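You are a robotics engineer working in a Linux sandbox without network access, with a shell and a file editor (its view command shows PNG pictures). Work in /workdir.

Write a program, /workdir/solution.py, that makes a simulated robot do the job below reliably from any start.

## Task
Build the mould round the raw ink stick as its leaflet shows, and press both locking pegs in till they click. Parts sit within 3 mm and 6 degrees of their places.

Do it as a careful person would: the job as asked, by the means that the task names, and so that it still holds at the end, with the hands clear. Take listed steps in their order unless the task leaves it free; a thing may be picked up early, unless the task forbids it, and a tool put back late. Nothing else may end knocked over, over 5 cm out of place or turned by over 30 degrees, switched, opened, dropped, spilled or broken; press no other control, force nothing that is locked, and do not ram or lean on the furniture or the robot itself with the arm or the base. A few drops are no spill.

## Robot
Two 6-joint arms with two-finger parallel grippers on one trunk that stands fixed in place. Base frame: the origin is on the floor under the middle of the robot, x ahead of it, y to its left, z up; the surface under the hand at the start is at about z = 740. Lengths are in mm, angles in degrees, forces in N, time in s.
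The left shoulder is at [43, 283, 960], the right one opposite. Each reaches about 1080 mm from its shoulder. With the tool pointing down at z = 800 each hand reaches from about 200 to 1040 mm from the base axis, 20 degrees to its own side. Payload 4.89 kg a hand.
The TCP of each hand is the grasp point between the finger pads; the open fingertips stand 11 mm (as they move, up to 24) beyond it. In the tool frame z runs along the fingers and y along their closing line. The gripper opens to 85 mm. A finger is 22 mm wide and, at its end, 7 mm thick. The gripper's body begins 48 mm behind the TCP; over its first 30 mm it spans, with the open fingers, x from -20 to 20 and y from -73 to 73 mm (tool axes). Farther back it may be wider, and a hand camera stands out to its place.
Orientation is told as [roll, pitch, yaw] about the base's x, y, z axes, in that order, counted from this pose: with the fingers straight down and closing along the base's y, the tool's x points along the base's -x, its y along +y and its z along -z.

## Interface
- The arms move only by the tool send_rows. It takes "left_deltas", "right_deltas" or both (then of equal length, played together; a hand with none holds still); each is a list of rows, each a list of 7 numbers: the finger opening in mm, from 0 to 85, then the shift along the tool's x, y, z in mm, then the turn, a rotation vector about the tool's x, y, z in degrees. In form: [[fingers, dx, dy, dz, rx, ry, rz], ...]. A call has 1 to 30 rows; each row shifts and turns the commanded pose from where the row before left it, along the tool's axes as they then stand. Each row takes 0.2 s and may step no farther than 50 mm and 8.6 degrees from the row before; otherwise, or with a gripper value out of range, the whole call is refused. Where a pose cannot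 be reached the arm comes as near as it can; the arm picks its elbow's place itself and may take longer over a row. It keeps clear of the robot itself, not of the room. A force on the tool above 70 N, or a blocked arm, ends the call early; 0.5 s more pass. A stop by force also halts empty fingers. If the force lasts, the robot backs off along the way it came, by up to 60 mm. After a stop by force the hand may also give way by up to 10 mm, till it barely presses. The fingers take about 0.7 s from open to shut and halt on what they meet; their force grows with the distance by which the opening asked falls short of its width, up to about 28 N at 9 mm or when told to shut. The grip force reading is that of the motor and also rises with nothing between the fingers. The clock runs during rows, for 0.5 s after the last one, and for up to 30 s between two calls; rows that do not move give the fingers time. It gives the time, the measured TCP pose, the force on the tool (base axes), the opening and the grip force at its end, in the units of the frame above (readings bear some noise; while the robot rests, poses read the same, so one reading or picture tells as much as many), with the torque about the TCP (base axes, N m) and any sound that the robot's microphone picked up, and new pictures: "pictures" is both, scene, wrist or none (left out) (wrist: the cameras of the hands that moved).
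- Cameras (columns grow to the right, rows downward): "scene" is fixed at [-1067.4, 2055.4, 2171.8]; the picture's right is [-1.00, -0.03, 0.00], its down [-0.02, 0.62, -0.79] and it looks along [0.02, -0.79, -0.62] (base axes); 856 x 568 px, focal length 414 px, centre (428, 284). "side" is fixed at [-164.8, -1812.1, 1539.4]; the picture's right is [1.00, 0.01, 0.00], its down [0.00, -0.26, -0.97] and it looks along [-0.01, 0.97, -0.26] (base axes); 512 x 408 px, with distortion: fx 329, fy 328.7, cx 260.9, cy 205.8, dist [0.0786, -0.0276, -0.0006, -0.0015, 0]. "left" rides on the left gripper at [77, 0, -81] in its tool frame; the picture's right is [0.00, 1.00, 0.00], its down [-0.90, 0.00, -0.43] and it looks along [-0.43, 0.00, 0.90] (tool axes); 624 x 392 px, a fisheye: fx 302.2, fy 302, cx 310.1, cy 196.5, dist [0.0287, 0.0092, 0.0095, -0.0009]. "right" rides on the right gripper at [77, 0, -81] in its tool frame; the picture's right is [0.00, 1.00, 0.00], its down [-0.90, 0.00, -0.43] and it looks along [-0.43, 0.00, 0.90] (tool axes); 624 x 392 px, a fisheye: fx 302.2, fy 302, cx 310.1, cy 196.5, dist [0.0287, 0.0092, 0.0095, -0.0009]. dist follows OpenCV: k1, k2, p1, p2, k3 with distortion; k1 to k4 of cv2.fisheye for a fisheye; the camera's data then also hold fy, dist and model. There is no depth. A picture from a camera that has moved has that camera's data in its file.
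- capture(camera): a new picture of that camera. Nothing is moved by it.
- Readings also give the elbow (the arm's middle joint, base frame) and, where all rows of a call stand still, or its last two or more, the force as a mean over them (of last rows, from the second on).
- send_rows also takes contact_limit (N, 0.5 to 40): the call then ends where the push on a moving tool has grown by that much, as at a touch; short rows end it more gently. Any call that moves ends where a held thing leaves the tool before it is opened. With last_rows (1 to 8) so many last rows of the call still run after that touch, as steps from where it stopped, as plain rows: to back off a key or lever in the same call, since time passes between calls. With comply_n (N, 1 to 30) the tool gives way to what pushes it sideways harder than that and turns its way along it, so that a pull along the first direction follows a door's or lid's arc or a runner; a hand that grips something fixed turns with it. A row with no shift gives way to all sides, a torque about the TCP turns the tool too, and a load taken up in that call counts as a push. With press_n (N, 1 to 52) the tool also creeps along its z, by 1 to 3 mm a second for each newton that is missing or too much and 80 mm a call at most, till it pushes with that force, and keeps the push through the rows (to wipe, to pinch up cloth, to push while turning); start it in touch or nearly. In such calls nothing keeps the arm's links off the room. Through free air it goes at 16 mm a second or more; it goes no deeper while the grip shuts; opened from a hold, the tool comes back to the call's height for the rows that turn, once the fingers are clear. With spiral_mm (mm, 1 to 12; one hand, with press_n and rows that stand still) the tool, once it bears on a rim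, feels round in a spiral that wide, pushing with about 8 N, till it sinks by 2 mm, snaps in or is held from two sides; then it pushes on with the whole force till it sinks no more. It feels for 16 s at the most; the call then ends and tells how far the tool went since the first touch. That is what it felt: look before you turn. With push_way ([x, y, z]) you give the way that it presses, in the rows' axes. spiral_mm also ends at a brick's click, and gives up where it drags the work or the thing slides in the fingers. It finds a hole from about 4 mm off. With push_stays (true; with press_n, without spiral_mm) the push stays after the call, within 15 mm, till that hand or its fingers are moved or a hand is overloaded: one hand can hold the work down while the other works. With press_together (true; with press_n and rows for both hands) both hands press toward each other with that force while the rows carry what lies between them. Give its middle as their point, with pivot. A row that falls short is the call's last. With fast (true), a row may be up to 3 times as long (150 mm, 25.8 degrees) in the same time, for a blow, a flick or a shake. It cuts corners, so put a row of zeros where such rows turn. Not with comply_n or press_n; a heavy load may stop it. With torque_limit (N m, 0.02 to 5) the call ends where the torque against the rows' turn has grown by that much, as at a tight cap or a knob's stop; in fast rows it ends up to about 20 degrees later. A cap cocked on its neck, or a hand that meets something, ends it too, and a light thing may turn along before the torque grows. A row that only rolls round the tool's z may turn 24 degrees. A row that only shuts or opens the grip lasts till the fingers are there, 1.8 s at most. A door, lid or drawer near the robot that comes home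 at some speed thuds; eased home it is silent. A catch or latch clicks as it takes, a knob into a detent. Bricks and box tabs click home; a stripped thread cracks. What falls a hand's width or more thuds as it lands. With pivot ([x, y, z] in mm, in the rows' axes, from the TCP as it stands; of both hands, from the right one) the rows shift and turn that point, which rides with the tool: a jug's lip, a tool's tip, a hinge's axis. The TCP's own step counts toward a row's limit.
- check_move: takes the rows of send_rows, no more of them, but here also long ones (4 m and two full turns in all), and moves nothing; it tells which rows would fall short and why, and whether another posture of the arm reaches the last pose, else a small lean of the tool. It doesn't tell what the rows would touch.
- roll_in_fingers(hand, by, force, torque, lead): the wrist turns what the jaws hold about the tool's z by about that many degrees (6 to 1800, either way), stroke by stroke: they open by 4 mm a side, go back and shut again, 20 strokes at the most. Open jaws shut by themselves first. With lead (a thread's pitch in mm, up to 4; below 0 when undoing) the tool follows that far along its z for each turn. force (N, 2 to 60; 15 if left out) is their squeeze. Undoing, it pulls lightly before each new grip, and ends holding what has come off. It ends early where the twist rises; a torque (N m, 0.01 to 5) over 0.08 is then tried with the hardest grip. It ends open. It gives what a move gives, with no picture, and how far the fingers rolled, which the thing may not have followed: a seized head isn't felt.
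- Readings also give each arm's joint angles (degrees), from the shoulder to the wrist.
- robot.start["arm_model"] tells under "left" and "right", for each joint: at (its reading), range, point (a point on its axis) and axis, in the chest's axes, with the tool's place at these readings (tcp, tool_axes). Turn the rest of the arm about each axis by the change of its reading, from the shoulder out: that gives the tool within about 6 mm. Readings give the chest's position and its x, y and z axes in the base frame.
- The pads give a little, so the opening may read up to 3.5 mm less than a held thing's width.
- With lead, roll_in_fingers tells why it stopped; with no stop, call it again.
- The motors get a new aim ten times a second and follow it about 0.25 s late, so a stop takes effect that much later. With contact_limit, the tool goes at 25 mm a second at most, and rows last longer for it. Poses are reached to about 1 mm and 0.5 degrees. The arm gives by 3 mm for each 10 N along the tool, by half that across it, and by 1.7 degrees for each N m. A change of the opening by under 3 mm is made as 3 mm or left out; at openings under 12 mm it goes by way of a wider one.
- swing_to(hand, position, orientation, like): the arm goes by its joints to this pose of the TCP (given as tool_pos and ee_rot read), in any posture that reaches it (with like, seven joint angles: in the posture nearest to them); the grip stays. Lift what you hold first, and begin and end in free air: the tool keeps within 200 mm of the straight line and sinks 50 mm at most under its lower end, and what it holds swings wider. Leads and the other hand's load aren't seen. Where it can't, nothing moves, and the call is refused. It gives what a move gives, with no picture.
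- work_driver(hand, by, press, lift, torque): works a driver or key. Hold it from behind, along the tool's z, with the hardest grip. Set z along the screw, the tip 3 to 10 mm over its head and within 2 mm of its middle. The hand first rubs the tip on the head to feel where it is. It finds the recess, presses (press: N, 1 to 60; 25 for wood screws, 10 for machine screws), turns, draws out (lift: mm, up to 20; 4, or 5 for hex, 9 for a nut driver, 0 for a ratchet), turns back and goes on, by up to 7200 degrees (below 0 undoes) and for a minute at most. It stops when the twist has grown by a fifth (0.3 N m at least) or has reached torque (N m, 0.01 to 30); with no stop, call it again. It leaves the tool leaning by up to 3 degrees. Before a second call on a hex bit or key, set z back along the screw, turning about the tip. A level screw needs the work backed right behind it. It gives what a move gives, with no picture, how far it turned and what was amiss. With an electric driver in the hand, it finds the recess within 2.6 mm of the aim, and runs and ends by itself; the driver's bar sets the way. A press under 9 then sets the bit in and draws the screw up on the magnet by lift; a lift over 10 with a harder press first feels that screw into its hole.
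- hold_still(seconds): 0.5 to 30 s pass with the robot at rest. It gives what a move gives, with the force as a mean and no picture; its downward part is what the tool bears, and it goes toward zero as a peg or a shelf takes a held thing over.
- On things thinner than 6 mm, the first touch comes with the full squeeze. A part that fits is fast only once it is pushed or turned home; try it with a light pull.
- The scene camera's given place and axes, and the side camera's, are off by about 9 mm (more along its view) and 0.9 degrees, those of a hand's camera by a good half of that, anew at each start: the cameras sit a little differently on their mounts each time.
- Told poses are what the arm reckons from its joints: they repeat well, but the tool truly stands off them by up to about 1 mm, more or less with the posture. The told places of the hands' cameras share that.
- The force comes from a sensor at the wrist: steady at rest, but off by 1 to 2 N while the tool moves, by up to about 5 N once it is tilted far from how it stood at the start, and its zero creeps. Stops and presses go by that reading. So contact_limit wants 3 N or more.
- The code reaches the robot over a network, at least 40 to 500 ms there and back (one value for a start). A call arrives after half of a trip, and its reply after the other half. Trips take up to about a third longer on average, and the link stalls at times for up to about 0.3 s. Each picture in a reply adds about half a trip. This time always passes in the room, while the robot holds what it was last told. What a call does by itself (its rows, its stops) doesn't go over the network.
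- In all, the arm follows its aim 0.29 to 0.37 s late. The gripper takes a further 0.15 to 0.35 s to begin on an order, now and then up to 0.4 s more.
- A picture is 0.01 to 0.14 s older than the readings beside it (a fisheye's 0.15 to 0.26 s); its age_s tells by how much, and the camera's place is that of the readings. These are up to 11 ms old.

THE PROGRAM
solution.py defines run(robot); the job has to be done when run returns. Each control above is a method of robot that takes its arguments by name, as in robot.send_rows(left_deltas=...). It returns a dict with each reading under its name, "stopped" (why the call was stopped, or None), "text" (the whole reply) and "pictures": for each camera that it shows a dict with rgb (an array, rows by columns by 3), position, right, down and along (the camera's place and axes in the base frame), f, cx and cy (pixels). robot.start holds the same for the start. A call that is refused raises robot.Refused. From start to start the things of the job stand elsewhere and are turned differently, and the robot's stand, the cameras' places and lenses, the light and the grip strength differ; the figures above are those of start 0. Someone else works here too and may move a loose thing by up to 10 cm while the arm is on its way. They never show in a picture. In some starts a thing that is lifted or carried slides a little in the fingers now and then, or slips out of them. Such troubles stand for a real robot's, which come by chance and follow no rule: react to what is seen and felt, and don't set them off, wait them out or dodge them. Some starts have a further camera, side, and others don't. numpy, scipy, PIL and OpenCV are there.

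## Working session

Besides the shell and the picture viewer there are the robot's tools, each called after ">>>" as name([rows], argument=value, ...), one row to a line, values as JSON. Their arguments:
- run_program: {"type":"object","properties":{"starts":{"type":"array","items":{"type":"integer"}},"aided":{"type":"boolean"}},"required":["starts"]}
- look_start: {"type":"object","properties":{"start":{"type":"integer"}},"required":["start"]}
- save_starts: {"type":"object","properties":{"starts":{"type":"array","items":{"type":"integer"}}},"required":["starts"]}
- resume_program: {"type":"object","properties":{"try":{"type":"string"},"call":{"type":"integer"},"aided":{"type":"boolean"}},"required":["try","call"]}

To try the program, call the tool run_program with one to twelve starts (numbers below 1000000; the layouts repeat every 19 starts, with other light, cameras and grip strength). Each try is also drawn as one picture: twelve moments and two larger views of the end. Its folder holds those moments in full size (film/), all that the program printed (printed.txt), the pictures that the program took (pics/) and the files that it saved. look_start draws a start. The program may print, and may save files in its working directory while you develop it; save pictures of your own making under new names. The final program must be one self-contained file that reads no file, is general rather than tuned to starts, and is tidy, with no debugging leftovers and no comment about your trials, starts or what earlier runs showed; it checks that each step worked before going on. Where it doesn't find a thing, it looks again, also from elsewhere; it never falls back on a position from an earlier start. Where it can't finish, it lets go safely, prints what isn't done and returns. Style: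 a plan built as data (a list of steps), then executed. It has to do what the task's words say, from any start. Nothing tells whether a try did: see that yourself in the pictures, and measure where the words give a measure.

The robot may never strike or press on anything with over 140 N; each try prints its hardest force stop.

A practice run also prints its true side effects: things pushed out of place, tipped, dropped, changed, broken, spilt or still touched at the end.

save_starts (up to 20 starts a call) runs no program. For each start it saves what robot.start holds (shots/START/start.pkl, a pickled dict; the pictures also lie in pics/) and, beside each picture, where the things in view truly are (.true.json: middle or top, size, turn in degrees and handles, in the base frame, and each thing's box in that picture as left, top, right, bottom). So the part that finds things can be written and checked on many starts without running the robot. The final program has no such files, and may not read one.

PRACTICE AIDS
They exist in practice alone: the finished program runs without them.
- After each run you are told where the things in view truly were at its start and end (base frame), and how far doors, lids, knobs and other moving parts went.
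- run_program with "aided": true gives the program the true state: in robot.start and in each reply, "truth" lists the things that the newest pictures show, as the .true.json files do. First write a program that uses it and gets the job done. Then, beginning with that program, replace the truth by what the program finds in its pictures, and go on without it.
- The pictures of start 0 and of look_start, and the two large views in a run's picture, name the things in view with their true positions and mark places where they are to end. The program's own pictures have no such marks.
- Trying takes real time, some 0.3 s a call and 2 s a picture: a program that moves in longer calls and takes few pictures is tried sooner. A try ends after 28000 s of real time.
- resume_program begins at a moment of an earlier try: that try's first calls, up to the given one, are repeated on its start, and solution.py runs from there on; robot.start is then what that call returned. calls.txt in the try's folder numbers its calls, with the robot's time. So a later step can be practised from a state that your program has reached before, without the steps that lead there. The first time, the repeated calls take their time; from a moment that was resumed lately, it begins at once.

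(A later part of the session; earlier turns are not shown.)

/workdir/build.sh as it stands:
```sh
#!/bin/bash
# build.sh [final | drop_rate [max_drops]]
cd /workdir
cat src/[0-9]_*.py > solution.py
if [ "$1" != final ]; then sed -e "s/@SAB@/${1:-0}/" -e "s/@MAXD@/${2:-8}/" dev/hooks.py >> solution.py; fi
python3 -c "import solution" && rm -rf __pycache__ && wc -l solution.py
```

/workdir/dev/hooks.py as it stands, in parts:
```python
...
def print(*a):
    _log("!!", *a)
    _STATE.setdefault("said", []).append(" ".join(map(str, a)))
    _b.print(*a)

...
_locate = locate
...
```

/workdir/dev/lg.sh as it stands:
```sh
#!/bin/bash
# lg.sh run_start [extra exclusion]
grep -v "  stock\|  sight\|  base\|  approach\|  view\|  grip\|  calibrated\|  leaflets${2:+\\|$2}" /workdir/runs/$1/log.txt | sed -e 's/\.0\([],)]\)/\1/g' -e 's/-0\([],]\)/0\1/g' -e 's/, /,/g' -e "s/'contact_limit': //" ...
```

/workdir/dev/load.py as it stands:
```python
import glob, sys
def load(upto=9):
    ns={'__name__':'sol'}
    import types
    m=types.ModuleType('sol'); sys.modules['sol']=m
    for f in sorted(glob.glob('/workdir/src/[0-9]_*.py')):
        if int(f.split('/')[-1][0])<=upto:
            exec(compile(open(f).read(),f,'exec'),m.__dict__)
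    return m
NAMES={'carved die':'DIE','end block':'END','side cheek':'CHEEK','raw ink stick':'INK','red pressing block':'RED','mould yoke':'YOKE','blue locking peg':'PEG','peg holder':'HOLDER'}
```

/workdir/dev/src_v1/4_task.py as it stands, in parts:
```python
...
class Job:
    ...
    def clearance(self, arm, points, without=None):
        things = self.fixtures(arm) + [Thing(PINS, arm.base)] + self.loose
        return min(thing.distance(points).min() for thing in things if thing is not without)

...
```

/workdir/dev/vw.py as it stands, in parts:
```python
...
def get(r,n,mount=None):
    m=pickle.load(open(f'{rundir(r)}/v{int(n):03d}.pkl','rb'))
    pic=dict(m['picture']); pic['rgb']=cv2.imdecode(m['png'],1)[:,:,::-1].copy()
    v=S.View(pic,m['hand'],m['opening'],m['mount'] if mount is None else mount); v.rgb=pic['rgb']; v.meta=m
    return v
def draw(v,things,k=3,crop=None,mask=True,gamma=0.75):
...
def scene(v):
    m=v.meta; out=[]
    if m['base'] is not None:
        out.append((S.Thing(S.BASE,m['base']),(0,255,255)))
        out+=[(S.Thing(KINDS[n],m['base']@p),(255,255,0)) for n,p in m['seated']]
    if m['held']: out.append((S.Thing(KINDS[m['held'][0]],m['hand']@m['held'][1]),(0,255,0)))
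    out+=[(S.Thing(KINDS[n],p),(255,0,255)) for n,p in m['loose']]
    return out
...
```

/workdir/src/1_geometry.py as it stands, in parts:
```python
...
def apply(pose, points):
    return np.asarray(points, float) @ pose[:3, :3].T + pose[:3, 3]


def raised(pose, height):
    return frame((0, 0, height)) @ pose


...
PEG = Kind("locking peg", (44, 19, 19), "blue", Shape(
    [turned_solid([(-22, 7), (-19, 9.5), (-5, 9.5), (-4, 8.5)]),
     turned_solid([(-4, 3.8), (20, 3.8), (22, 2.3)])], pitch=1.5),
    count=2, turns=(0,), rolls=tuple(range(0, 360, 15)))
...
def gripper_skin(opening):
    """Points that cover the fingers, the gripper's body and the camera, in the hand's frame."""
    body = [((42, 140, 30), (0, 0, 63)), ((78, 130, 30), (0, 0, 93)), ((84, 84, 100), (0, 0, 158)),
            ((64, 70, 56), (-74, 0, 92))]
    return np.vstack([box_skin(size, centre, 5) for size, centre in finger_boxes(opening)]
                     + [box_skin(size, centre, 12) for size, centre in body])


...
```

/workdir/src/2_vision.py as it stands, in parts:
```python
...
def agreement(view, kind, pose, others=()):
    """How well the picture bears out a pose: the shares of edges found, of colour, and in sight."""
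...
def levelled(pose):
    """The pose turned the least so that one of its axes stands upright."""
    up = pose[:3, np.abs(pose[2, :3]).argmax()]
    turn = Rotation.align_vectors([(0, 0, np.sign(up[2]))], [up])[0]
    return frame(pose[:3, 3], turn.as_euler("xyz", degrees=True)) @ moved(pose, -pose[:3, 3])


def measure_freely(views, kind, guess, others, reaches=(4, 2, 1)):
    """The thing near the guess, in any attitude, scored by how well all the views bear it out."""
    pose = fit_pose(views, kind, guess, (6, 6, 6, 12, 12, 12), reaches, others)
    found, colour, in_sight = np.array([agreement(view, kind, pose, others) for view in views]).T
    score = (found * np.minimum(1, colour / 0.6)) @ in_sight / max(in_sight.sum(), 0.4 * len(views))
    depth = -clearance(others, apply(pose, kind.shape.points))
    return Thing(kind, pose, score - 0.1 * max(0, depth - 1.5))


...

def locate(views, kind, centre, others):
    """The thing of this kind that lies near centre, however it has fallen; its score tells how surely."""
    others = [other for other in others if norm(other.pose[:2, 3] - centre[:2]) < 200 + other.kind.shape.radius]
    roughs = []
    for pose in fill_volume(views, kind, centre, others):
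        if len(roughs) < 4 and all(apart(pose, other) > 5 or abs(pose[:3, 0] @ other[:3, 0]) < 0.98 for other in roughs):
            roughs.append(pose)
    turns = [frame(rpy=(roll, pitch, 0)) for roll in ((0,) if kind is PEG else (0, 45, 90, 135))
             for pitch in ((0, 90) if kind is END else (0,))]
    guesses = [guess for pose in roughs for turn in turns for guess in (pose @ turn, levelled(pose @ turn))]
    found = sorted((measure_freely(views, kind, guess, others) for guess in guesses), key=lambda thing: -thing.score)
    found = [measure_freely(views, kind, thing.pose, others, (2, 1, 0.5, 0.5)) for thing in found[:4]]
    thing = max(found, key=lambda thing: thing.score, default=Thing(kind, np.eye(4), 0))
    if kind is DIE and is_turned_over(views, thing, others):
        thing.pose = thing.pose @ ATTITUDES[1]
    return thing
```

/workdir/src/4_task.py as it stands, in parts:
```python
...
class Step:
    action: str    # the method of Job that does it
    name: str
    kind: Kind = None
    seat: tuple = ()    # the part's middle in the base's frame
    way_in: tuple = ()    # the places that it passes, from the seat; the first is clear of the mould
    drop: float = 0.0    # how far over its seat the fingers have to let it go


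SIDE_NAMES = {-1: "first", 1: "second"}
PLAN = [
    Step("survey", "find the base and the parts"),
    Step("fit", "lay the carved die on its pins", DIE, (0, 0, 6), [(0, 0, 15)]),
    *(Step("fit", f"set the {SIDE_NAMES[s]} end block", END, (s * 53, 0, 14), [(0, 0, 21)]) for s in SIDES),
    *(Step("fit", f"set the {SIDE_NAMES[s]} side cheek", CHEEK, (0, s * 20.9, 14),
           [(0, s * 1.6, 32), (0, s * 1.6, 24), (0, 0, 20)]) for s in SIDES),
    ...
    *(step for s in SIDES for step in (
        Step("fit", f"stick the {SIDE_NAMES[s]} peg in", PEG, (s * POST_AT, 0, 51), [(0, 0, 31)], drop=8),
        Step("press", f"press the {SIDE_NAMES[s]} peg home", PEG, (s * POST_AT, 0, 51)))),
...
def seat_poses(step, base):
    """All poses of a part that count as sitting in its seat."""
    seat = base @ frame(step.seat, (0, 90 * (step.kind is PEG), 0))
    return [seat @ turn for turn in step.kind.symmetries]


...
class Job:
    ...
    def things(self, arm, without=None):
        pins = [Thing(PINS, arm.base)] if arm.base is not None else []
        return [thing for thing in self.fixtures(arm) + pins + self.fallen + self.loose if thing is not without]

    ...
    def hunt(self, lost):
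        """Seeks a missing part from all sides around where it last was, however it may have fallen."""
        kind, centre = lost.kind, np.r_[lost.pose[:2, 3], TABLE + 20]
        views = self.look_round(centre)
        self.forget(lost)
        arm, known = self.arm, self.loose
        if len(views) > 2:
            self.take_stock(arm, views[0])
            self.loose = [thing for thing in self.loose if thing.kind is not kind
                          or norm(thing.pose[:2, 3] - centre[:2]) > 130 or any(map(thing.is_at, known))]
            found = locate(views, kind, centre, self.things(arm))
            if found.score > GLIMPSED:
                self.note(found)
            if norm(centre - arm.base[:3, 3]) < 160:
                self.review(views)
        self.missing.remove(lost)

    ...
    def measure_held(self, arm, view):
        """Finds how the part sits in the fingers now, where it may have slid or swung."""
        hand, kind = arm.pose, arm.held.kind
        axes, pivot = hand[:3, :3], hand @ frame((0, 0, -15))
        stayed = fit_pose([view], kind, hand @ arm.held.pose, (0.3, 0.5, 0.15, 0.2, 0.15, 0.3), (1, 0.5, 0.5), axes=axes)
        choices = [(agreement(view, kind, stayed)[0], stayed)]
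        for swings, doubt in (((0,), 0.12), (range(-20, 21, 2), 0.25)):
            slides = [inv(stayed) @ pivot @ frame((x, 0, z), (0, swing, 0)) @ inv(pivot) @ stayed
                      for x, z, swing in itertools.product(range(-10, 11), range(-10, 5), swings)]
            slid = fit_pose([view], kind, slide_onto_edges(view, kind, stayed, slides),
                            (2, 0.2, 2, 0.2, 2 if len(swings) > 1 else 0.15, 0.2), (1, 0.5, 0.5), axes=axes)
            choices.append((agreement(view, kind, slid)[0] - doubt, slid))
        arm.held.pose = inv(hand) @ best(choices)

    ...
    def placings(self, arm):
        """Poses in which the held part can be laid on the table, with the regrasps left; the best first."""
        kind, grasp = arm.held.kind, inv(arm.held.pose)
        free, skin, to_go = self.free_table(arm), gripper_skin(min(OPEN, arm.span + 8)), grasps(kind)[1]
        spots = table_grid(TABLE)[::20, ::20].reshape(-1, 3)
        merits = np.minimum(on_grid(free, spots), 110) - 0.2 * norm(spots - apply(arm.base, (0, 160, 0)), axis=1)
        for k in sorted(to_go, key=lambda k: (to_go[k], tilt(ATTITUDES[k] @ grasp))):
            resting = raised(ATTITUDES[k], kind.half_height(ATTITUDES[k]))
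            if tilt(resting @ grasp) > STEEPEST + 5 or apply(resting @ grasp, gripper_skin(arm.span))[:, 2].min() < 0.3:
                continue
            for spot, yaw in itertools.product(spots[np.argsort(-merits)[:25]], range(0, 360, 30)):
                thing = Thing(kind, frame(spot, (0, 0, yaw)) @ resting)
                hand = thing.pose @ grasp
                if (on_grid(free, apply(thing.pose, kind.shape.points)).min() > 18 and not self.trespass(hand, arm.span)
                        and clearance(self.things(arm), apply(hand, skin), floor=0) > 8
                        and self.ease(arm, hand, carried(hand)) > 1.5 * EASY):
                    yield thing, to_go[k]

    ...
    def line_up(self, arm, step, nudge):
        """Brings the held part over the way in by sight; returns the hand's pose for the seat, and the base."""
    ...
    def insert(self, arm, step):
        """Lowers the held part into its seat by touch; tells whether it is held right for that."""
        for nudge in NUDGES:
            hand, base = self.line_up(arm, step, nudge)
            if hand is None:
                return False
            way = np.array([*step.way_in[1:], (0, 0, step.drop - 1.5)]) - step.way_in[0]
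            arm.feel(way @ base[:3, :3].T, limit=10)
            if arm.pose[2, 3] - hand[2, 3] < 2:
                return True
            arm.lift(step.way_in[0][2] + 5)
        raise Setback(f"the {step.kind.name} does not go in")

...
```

View /workdir/view/v.png

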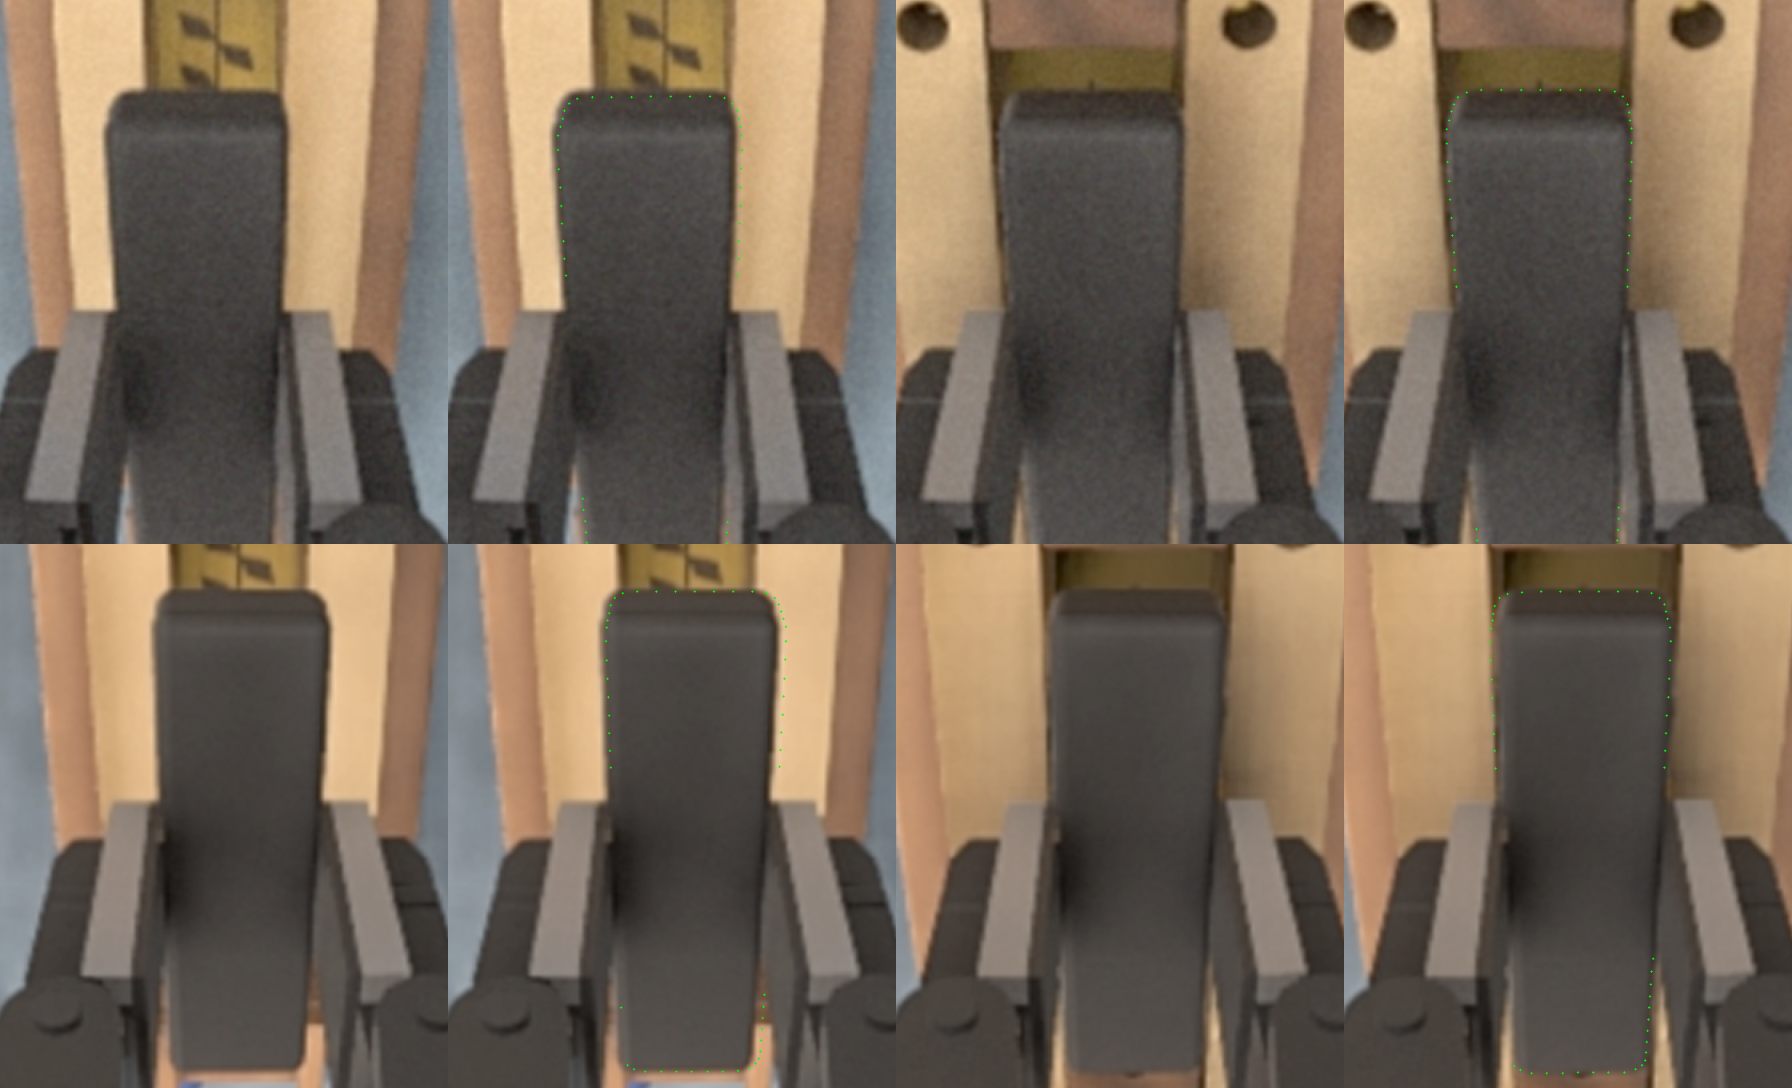

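```bash
cd /workdir && dev/lg.sh 012_start103 "  held\|> line_up\|> take\|  taken\|measure take" | cut -c1-230 | tail -70
```

```text
  send t=335.3 {7} -> None [] at [738.8,-225,780.6,-0.2,-0.1,-113.3] aimz 780.3 F [0.1,0.4,0.3] open 25.1
  hyp ['0.98 [0.1,1.3,-26.5,0.1,0,179.9]','0.85 [0,1.3,-26.3,0.1,0,179.9]','0.71 [-0.1,1.3,-26,0.1,-0.3,180]']
  hyp ['0.98 [0.2,1.1,-26.5,0,0.1,180]','0.86 [0.1,1.1,-26.3,0,0.1,180]','0.73 [0.1,1.1,-26.3,0,0.1,180]']
  send t=359.2 {10} -> None [] at [717.8,-49.9,800.8,-0.1,-0.1,-89.7] aimz 799.1 F [-0.7,0.2,5.5] open 15.9
  measure fit side cheek:1.00@[718.7,-49.8,774.1,0,0.2,90.3] from [718.8,-49.8,773.9,0,0,90.1]
> fit [set the second side cheek]
  send t=385.5 {7} -> None [] at [669.9,-348,780,-0.1,0.1,14.3] aimz 780.2 F [-0.5,0,0.9] open 24.8
  hyp ['0.98 [-0.9,1.3,-26,-0.1,-0.1,-0.1]','0.87 [-1.1,1.3,-25.8,-0.1,-0.2,0]','0.74 [-0.9,1.3,-26.2,-0.1,-0.6,-0.1]']
  hyp ['0.99 [-1.3,1.4,-26,-0.1,-0.2,0]','0.88 [-1.5,1.4,-25.8,-0.1,-0.3,0]','0.75 [-1.4,1.4,-25.9,-0.1,-0.4,0]']
  send t=410.6 {10} -> None [] at [676.3,-50.9,800.2,0,0.1,-89.7] aimz 798.3 F [-0.4,-0.8,5.4] open 15.9
  measure fit side cheek:0.99@[677.5,-49.4,774.7,0.1,-0.1,90.3] from [677.2,-49.8,774.1,0,0,90]
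> fit [put in the ink stick]
  send t=442.7 {7} -> None [] at [698.2,270,769.6,-0.4,0,-36] aimz 769.3 F [0.5,0.5,0.5] open 31.3
  hyp ['0.94 [0.6,-0.7,-23.8,0,0,179.9]','0.80 [0.5,-0.7,-23.4,0,0.1,179.9]','0.68 [1.2,-0.7,-25,0,2.1,179.8]']
  hyp ['0.66 [0.5,-0.3,-23.8,0,0.1,180]','0.53 [-0.3,-0.4,-22.6,0,0.1,-179.9]','0.40 [-5.9,-0.8,-19.5,0,3.6,-180]']
  send t=462.1 {10} -> None [] at [697.1,-49.1,812.8,0,0.1,-90] aimz 812.3 F [0,0.3,1.1] open 21.6
  measure fit ink stick:0.55@[695.4,-49.1,779,-0.1,0,87.9] from [696.3,-49.3,778.2,0,0,90]
> re [[48,49,50,51,52]]
  reed end block:0.75@[697.2,-102.5,774.5,-3.4,-0.2,91] from [696.5,-102.3,774.1,0,-0.1,90]
  reed end block:0.67@[697,3.7,774.4,-1.8,0.5,89.8] from [696.4,3.7,774.2,0,-0.1,90]
  reed side cheek:0.95@[717.1,-49.3,774.5,0.4,0,90.2] from [717.3,-49.3,774.1,0,-0.1,90]
  reed side cheek:0.90@[675.5,-49,774.5,-0.8,0,90.2] from [675.5,-49.3,774.1,0,-0.1,90]
  reed ink stick:0.79@[695.6,-49.3,779.2,2.7,-0.1,90.2] from [696.4,-49.3,778.1,0,-0.1,90]
> fit [put in the pressing block]
  send t=523.3 {7} -> None [] at [707.8,149.2,770.4,0,0,-112.9] aimz 770.4 F [-0.1,0.2,0] open 32.7
  hyp ['0.95 [-0.3,-0.8,-21.8,0,0,179.6]','0.83 [-0.3,-0.9,-21.7,0,0.1,179.4]','0.72 [-0.1,-0.8,-22.3,0,1.5,179.4]']
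  hyp ['0.75 [-0.5,-1.1,-21.8,0,0.1,179.5]','0.65 [-1.1,-1.3,-20.7,0,0.1,179.5]','0.41 [-3.8,-1.1,-21.2,-0.1,5.3,179.4]']
  send t=541.7 {10} -> None [] at [697.1,-49.9,814.4,0.1,-0.1,-89.6] aimz 813.6 F [-0.2,-0.2,2.9] open 23.5
  measure fit pressing block:0.89@[695.8,-48.3,794.4,0.2,0.3,90.2] from [696.6,-49.3,793.1,0,-0.1,90]
> fit [lay the yoke on the posts]
  send t=565.5 {7} -> None [] at [543.4,-1.4,766.1,0,-0.2,-145.1] aimz 766.9 F [0.3,-0.2,0.4] open 35.1
  hyp ['0.97 [-0.3,-0.5,-20.2,0,0,-179.9]','0.85 [-0.4,-0.5,-20.6,0,0.1,-179.8]','0.73 [-0.5,-0.5,-20.8,0,0.4,-179.9]']
  hyp ['0.97 [-0.3,-0.4,-20.3,0,0,-179.8]','0.85 [-0.3,-0.4,-20.5,0,0.1,-179.8]','0.74 [-0.3,-0.4,-20.6,0,0.2,-179.8]']
  send t=584.1 {10} -> None [] at [697,-50.5,829.1,0,-0.2,-89.9] aimz 828.0 F [-0.7,-0.5,2.8] open 25.9
  measure fit yoke:1.00@[696.8,-50,808.7,0,0.3,90.2] from [696.6,-49.4,809.2,0,0,90]
> fit [stick the first peg in]
  send t=615.1 {7} -> None [] at [524.8,-149.6,766.9,0,44.8,-25.2] aimz 766.4 F [-1.2,-1.8,-1] open 27.5
  hyp ['0.67 [-5.6,0.3,-29.9,0,45,180]','0.67 [-5,0.3,-31.5,0,45,179.9]','0.58 [-4.5,0.3,-32.1,0,42.5,179.9]']
  hyp ['0.71 [-5.4,0.2,-29.8,0,45,-179.9]','0.65 [-3.5,0.2,-33.4,0.1,45,-179.9]','0.57 [-2.5,0.2,-34.9,0,39.6,-179.9]']
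  send t=637.1 {10} -> None [] at [679.9,-132.9,845.9,0.3,-45.2,-0.2] aimz 842.5 F [0.4,0.5,8.2] open 18.4
  hyp ['0.74 [-5.7,0.3,-29.9,0,45,-180]','0.67 [-5.3,0.3,-30.9,0,45,-180]','0.56 [-4.9,0.2,-31.1,0,42,-180]']
  hyp ['0.73 [-5.7,0.2,-29.9,0.1,45,-179.9]','0.72 [-3.8,0.2,-33.2,0.1,44.9,-179.8]','0.60 [-3.4,0.1,-33.7,0.1,39.9,-179.9]']
  send t=655.6 {10} -> None [] at [680.2,-132.9,845.5,0.1,-45.8,0.1] aimz 842.2 F [0.3,3.8,7.5] open 18.4
  measure fit locking peg:0.85@[698.3,-133.1,820.7,159.5,89.8,-110.2] from [697.7,-133.1,818.9,-58.1,90,32.1]
> press [press the first peg home]
  send t=672.5 {4} -> stopped in row 19 (right hand): the force on the tool changed by as mu [] at [698.2,-131.8,865.7,-0.2,0,0.1] aimz 865.7 F [-0.2,-0.1,1.6] open 0.0
  send t=679.4 {38} -> None ['heard: snap'] at [698.4,-132,855.8,0.1,-0.1,0.2] aimz 838.7 F [-9.5,-1.4,34.4] open 0.0
> fit [stick the second peg in]
  send t=700.1 {7} -> None [] at [662.4,-171.7,770,0.1,-0.1,73.2] aimz 769.5 F [-0.7,-0.2,0.4] open 53.2
> set_down [right,stick the second peg in]
  hyp ['1.00 [-0.4,0.8,-20.5,0,0,89.9]','0.88 [-0.6,0.9,-20.3,0,0,89.9]','0.75 [-0.7,0.9,-20.2,14.1,0,89.9]']
  send t=722.7 {5} -> None [] at [539.4,-60.2,769.9,0,-0.1,-90] aimz 768.2 F [-1.4,-0.9,4] open 44.0
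> note [locking peg:1.00@[540,-60,749.5,0,0,0]]
  send t=774.0 {7} -> None [] at [515.2,-62.7,766.6,-0.1,44.9,179.9] aimz 766.6 F [-0.1,0.5,1.5] open 28.4
  hyp ['0.86 [-5.7,0.2,-29.2,0,45,180]','0.80 [-5.8,0.3,-29.9,0,45,180]','0.68 [-5.5,0.3,-30.2,0,42.9,-180]']
  hyp ['0.81 [-6,0.1,-29.2,0,45,180]','0.67 [-4.6,0,-31.5,0,44.9,-180]','0.61 [-4.8,0.1,-31.1,0,41.9,180]']
  send t=799.8 {10} -> None [] at [679.5,33.4,845.4,-0.2,-45.2,0.5] aimz 842.2 F [-0.4,2,8.7] open 18.9
  measure fit locking peg:0.91@[696.6,33.7,820.8,-169.6,89.7,-79.2] from [696.5,33.6,819.1,-38.5,89.9,51.7]
> press [press the second peg home]
  send t=816.5 {4} -> stopped in row 18 (left hand): the force on the tool changed by as muc [] at [697.1,32.9,866.7,0,-0.1,0.2] aimz 866.7 F [-0.2,-0.2,1.6] open 0.0
  send t=823.4 {38} -> None ['heard: snap'] at [697.2,33,856.5,0,-0.5,0.2] aimz 839.7 F [-4.4,3.6,34.2] open 0.0
> inspect [check the finished mould]
> re [[79,80,81,82,83]]
  reed side cheek:0.80@[717,-49.1,774.5,1.8,-0.2,90.2] from [717.3,-49.3,774.1,0,-0.1,90]
  reed side cheek:0.66@[676.1,-48.9,774,-2,0.1,90] from [675.5,-49.3,774.1,0,-0.1,90]
  reed yoke:0.94@[696.3,-49.9,809,-0.6,0,90.2] from [696.4,-49.3,809.1,0,-0.1,90]
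  reed locking peg:-0.19@[696.2,-132.3,811.5,56.5,88.8,146.1] from [696.5,-132.4,811,-31.8,89.9,58.3]
  located locking peg:0.31@[709.2,-132.4,823.9,77.1,-2.4,0] in [79,80,81,82,83] (2s) TRUE []
  reed locking peg:-0.28@[696.3,33.9,811.7,-40.2,89.5,49.8] from [696.4,33.6,811.2,-31.8,89.9,58.3]
  located locking peg:0.36@[692,46.2,823.2,85.3,3.6,107.9] in [79,80,81,82,83] (2s) TRUE []
```

```bash
cd /workdir && awk '/fit \[stick the first/{f=1} f' runs/012_start103/log.txt | grep "  view" | head -20; python3 - <<'E'
import sys; sys.path.insert(0,'/workdir/dev')
from vw import *
ims=[]
for n in (64,65,66,67,76,77):
    v=get('012_start103',n)
    if v.meta['held']:
        ims.append(draw(v,[t for t in scene(v) if t[1]==(0,255,0)],k=6,crop=(270,190,350,290),mask=True))
print(len(ims))
while len(ims)%3: ims.append(ims[0]*0)
cv2.imwrite('/workdir/view/v.png',np.vstack([np.hstack(ims[i:i+3]) for i in range(0,len(ims),3)]))
E
```

```text
  view63 t=604.6 right [522.7, -149.0, 884.6, -0.1, 44.7, -24.1] open 85.3
  view64 t=609.2 right [524.5, -148.8, 796.6, -0.1, 44.8, -25.7] open 27.5
  view65 t=626.2 right [680.7, -132.5, 891.9, 0.3, -44.8, -0.2] open 18.4
  view66 t=630.1 right [680.5, -133.1, 867.4, 0.3, -44.8, -0.2] open 18.4
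  view67 t=641.9 right [681.4, -132.7, 892.1, 0.3, -44.8, -0.2] open 18.4
  view68 t=648.5 right [680.4, -132.9, 866.7, -0.3, -45.4, 0.3] open 18.4
  view69 t=661.0 right [680.2, -133.7, 882.1, 0.1, -45.4, 0.1] open 26.7
  view70 t=689.3 right [662.9, -170.2, 885.1, 0.0, -0.2, 71.2] open 85.3
  view71 t=694.0 right [663.2, -171.7, 798.9, 0.0, -0.2, 71.7] open 53.2
  view72 t=714.5 right [540.3, -59.4, 805.4, 0.1, -0.1, -90.0] open 44.0
  view73 t=741.9 right [515.2, -59.8, 884.8, 0.1, 44.8, -179.8] open 84.8
  view74 t=763.3 left [515.8, -62.1, 885.0, -0.1, 45.0, -179.6] open 85.3
  view75 t=768.0 left [514.8, -62.2, 796.2, -0.1, 44.9, 179.9] open 28.4
  view76 t=788.7 left [678.7, 33.6, 891.6, -0.1, -44.9, -0.1] open 18.9
  view77 t=792.6 left [679.7, 33.6, 866.8, -0.1, -44.9, 0.4] open 18.9
  view78 t=805.1 left [679.3, 33.4, 882.3, 0.4, -44.8, -0.0] open 27.5
  view79 t=831.8 left [715.5, -49.4, 916.1, 0.0, 20.1, -0.2] open 84.8
  view80 t=838.5 left [716.5, -106.3, 884.2, 0.1, -15.2, 109.9] open 84.8
  view81 t=846.4 left [635.7, -84.3, 878.3, 0.3, -19.9, 29.9] open 84.8
  view82 t=853.7 left [634.6, -14.4, 878.4, 0.2, -20.1, -30.1] open 84.8
5
```

View /workdir/view/v.png

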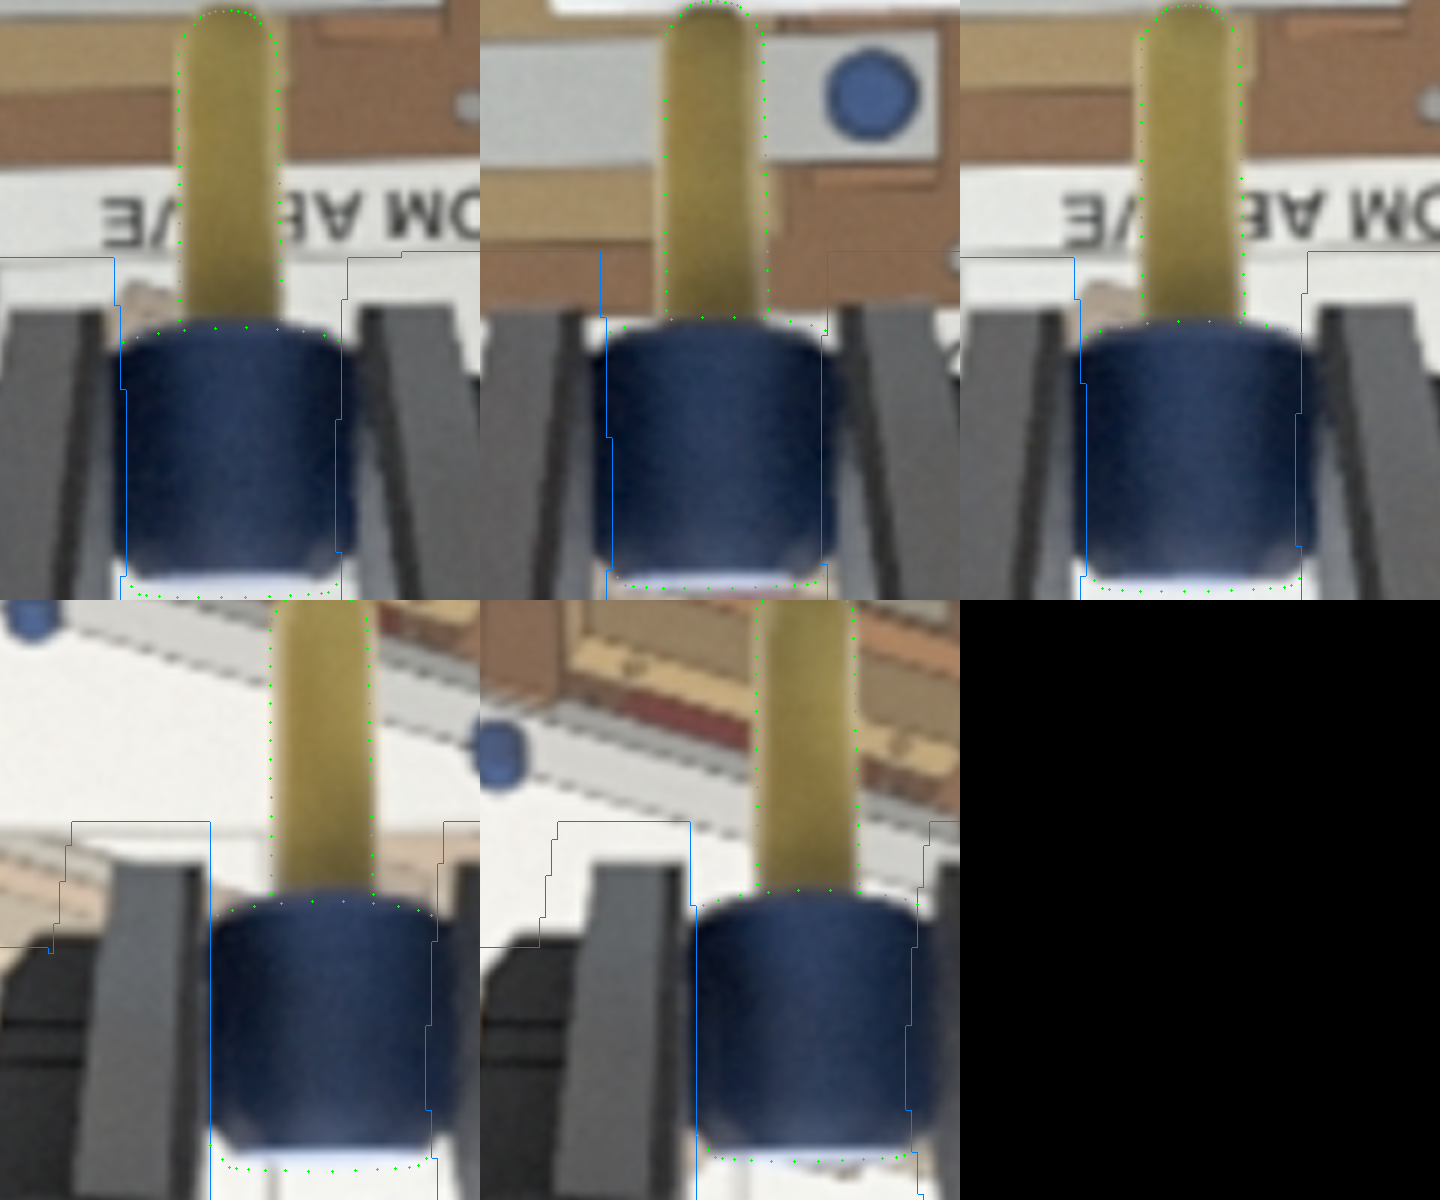

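```bash
cd /workdir && cat > dev/ed.py <<'E'
class Ed:
    def __init__(s,p): s.p='/workdir/'+p; s.s=open(s.p).read()
    def __enter__(s): return s.rep
    def rep(s,a,b,n=1):
        assert s.s.count(a)==n,(a,s.s.count(a))
        s.s=s.s.replace(a,b)
    def __exit__(s,t,v,tb):
        if t is None: open(s.p,'w').write(s.s)
E
python3 - <<'E'
import sys; sys.path.insert(0,'/workdir/dev')
from ed import Ed
with Ed('src/4_task.py') as rep:
    rep('''for x, z, swing in itertools.product(range(-10, 11), range(-10, 5), swings)]''','''for x, z, swing in itertools.product(range(-10, 11), range(-10, 1), swings)]''')
    rep('''            choices.append((agreement(view, kind, slid)[0] - doubt, slid))
''','''            rise = (inv(pivot) @ slid @ inv(stayed) @ pivot)[2, 3]
            choices.append((agreement(view, kind, slid)[0] - doubt - 0.1 * max(0, rise - 0.5) - 0.1 * (kind is PEG), slid))
''')
    rep('[(0, 0, 31)], drop=8),','[(0, 0, 31)], drop=10, nudge=2.5),')
    rep('''    drop: float = 0.0    # how far over its seat the fingers have to let it go
''','''    drop: float = 0.0    # how far over its seat the fingers have to let it go
    nudge: float = 1.0    # how far aside it is tried where it does not go in
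''')
    rep('hand, base = self.line_up(arm, step, nudge)','hand, base = self.line_up(arm, step, np.multiply(nudge, step.nudge))')
    rep('gripper_skin(arm.span))[:, 2].min() < 0.3:','gripper_skin(arm.span))[:, 2].min() < -3:')
    rep('''            found = locate(views, kind, centre, self.things(arm))
''','''            seats = [raised(seat_poses(step, arm.base)[0], step.drop * (kind is PEG))
                     for step in PLAN if step.kind is kind and step.action == "fit" and step not in self.seated]
            found = locate(views, kind, centre, self.things(arm), seats)
''')
with Ed('src/2_vision.py') as rep:
    rep('''    depth = -clearance(others, apply(pose, kind.shape.points))
''','''    solid = kind.shape.points[kind.shape.points[:, 0] < -4] if kind is PEG else kind.shape.points
    depth = -clearance(others, apply(pose, solid))
''')
    rep('''def locate(views, kind, centre, others):''','''def locate(views, kind, centre, others, guesses=()):''')
    rep('''    guesses = [guess for pose in roughs for turn in turns for guess in (pose @ turn, levelled(pose @ turn))]
''','''    guesses = [*guesses, *(guess for pose in roughs for turn in turns for guess in (pose @ turn, levelled(pose @ turn)))]
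''')
with Ed('dev/hooks.py') as rep:
    rep('''def locate(views, kind, centre, others):
    t0 = _time.time()
    r = _locate(views, kind, centre, others)''','''def locate(views, kind, centre, others, *a):
    t0 = _time.time()
    r = _locate(views, kind, centre, others, *a)''')
E
./build.sh 0
```

```text
1702 solution.py
```

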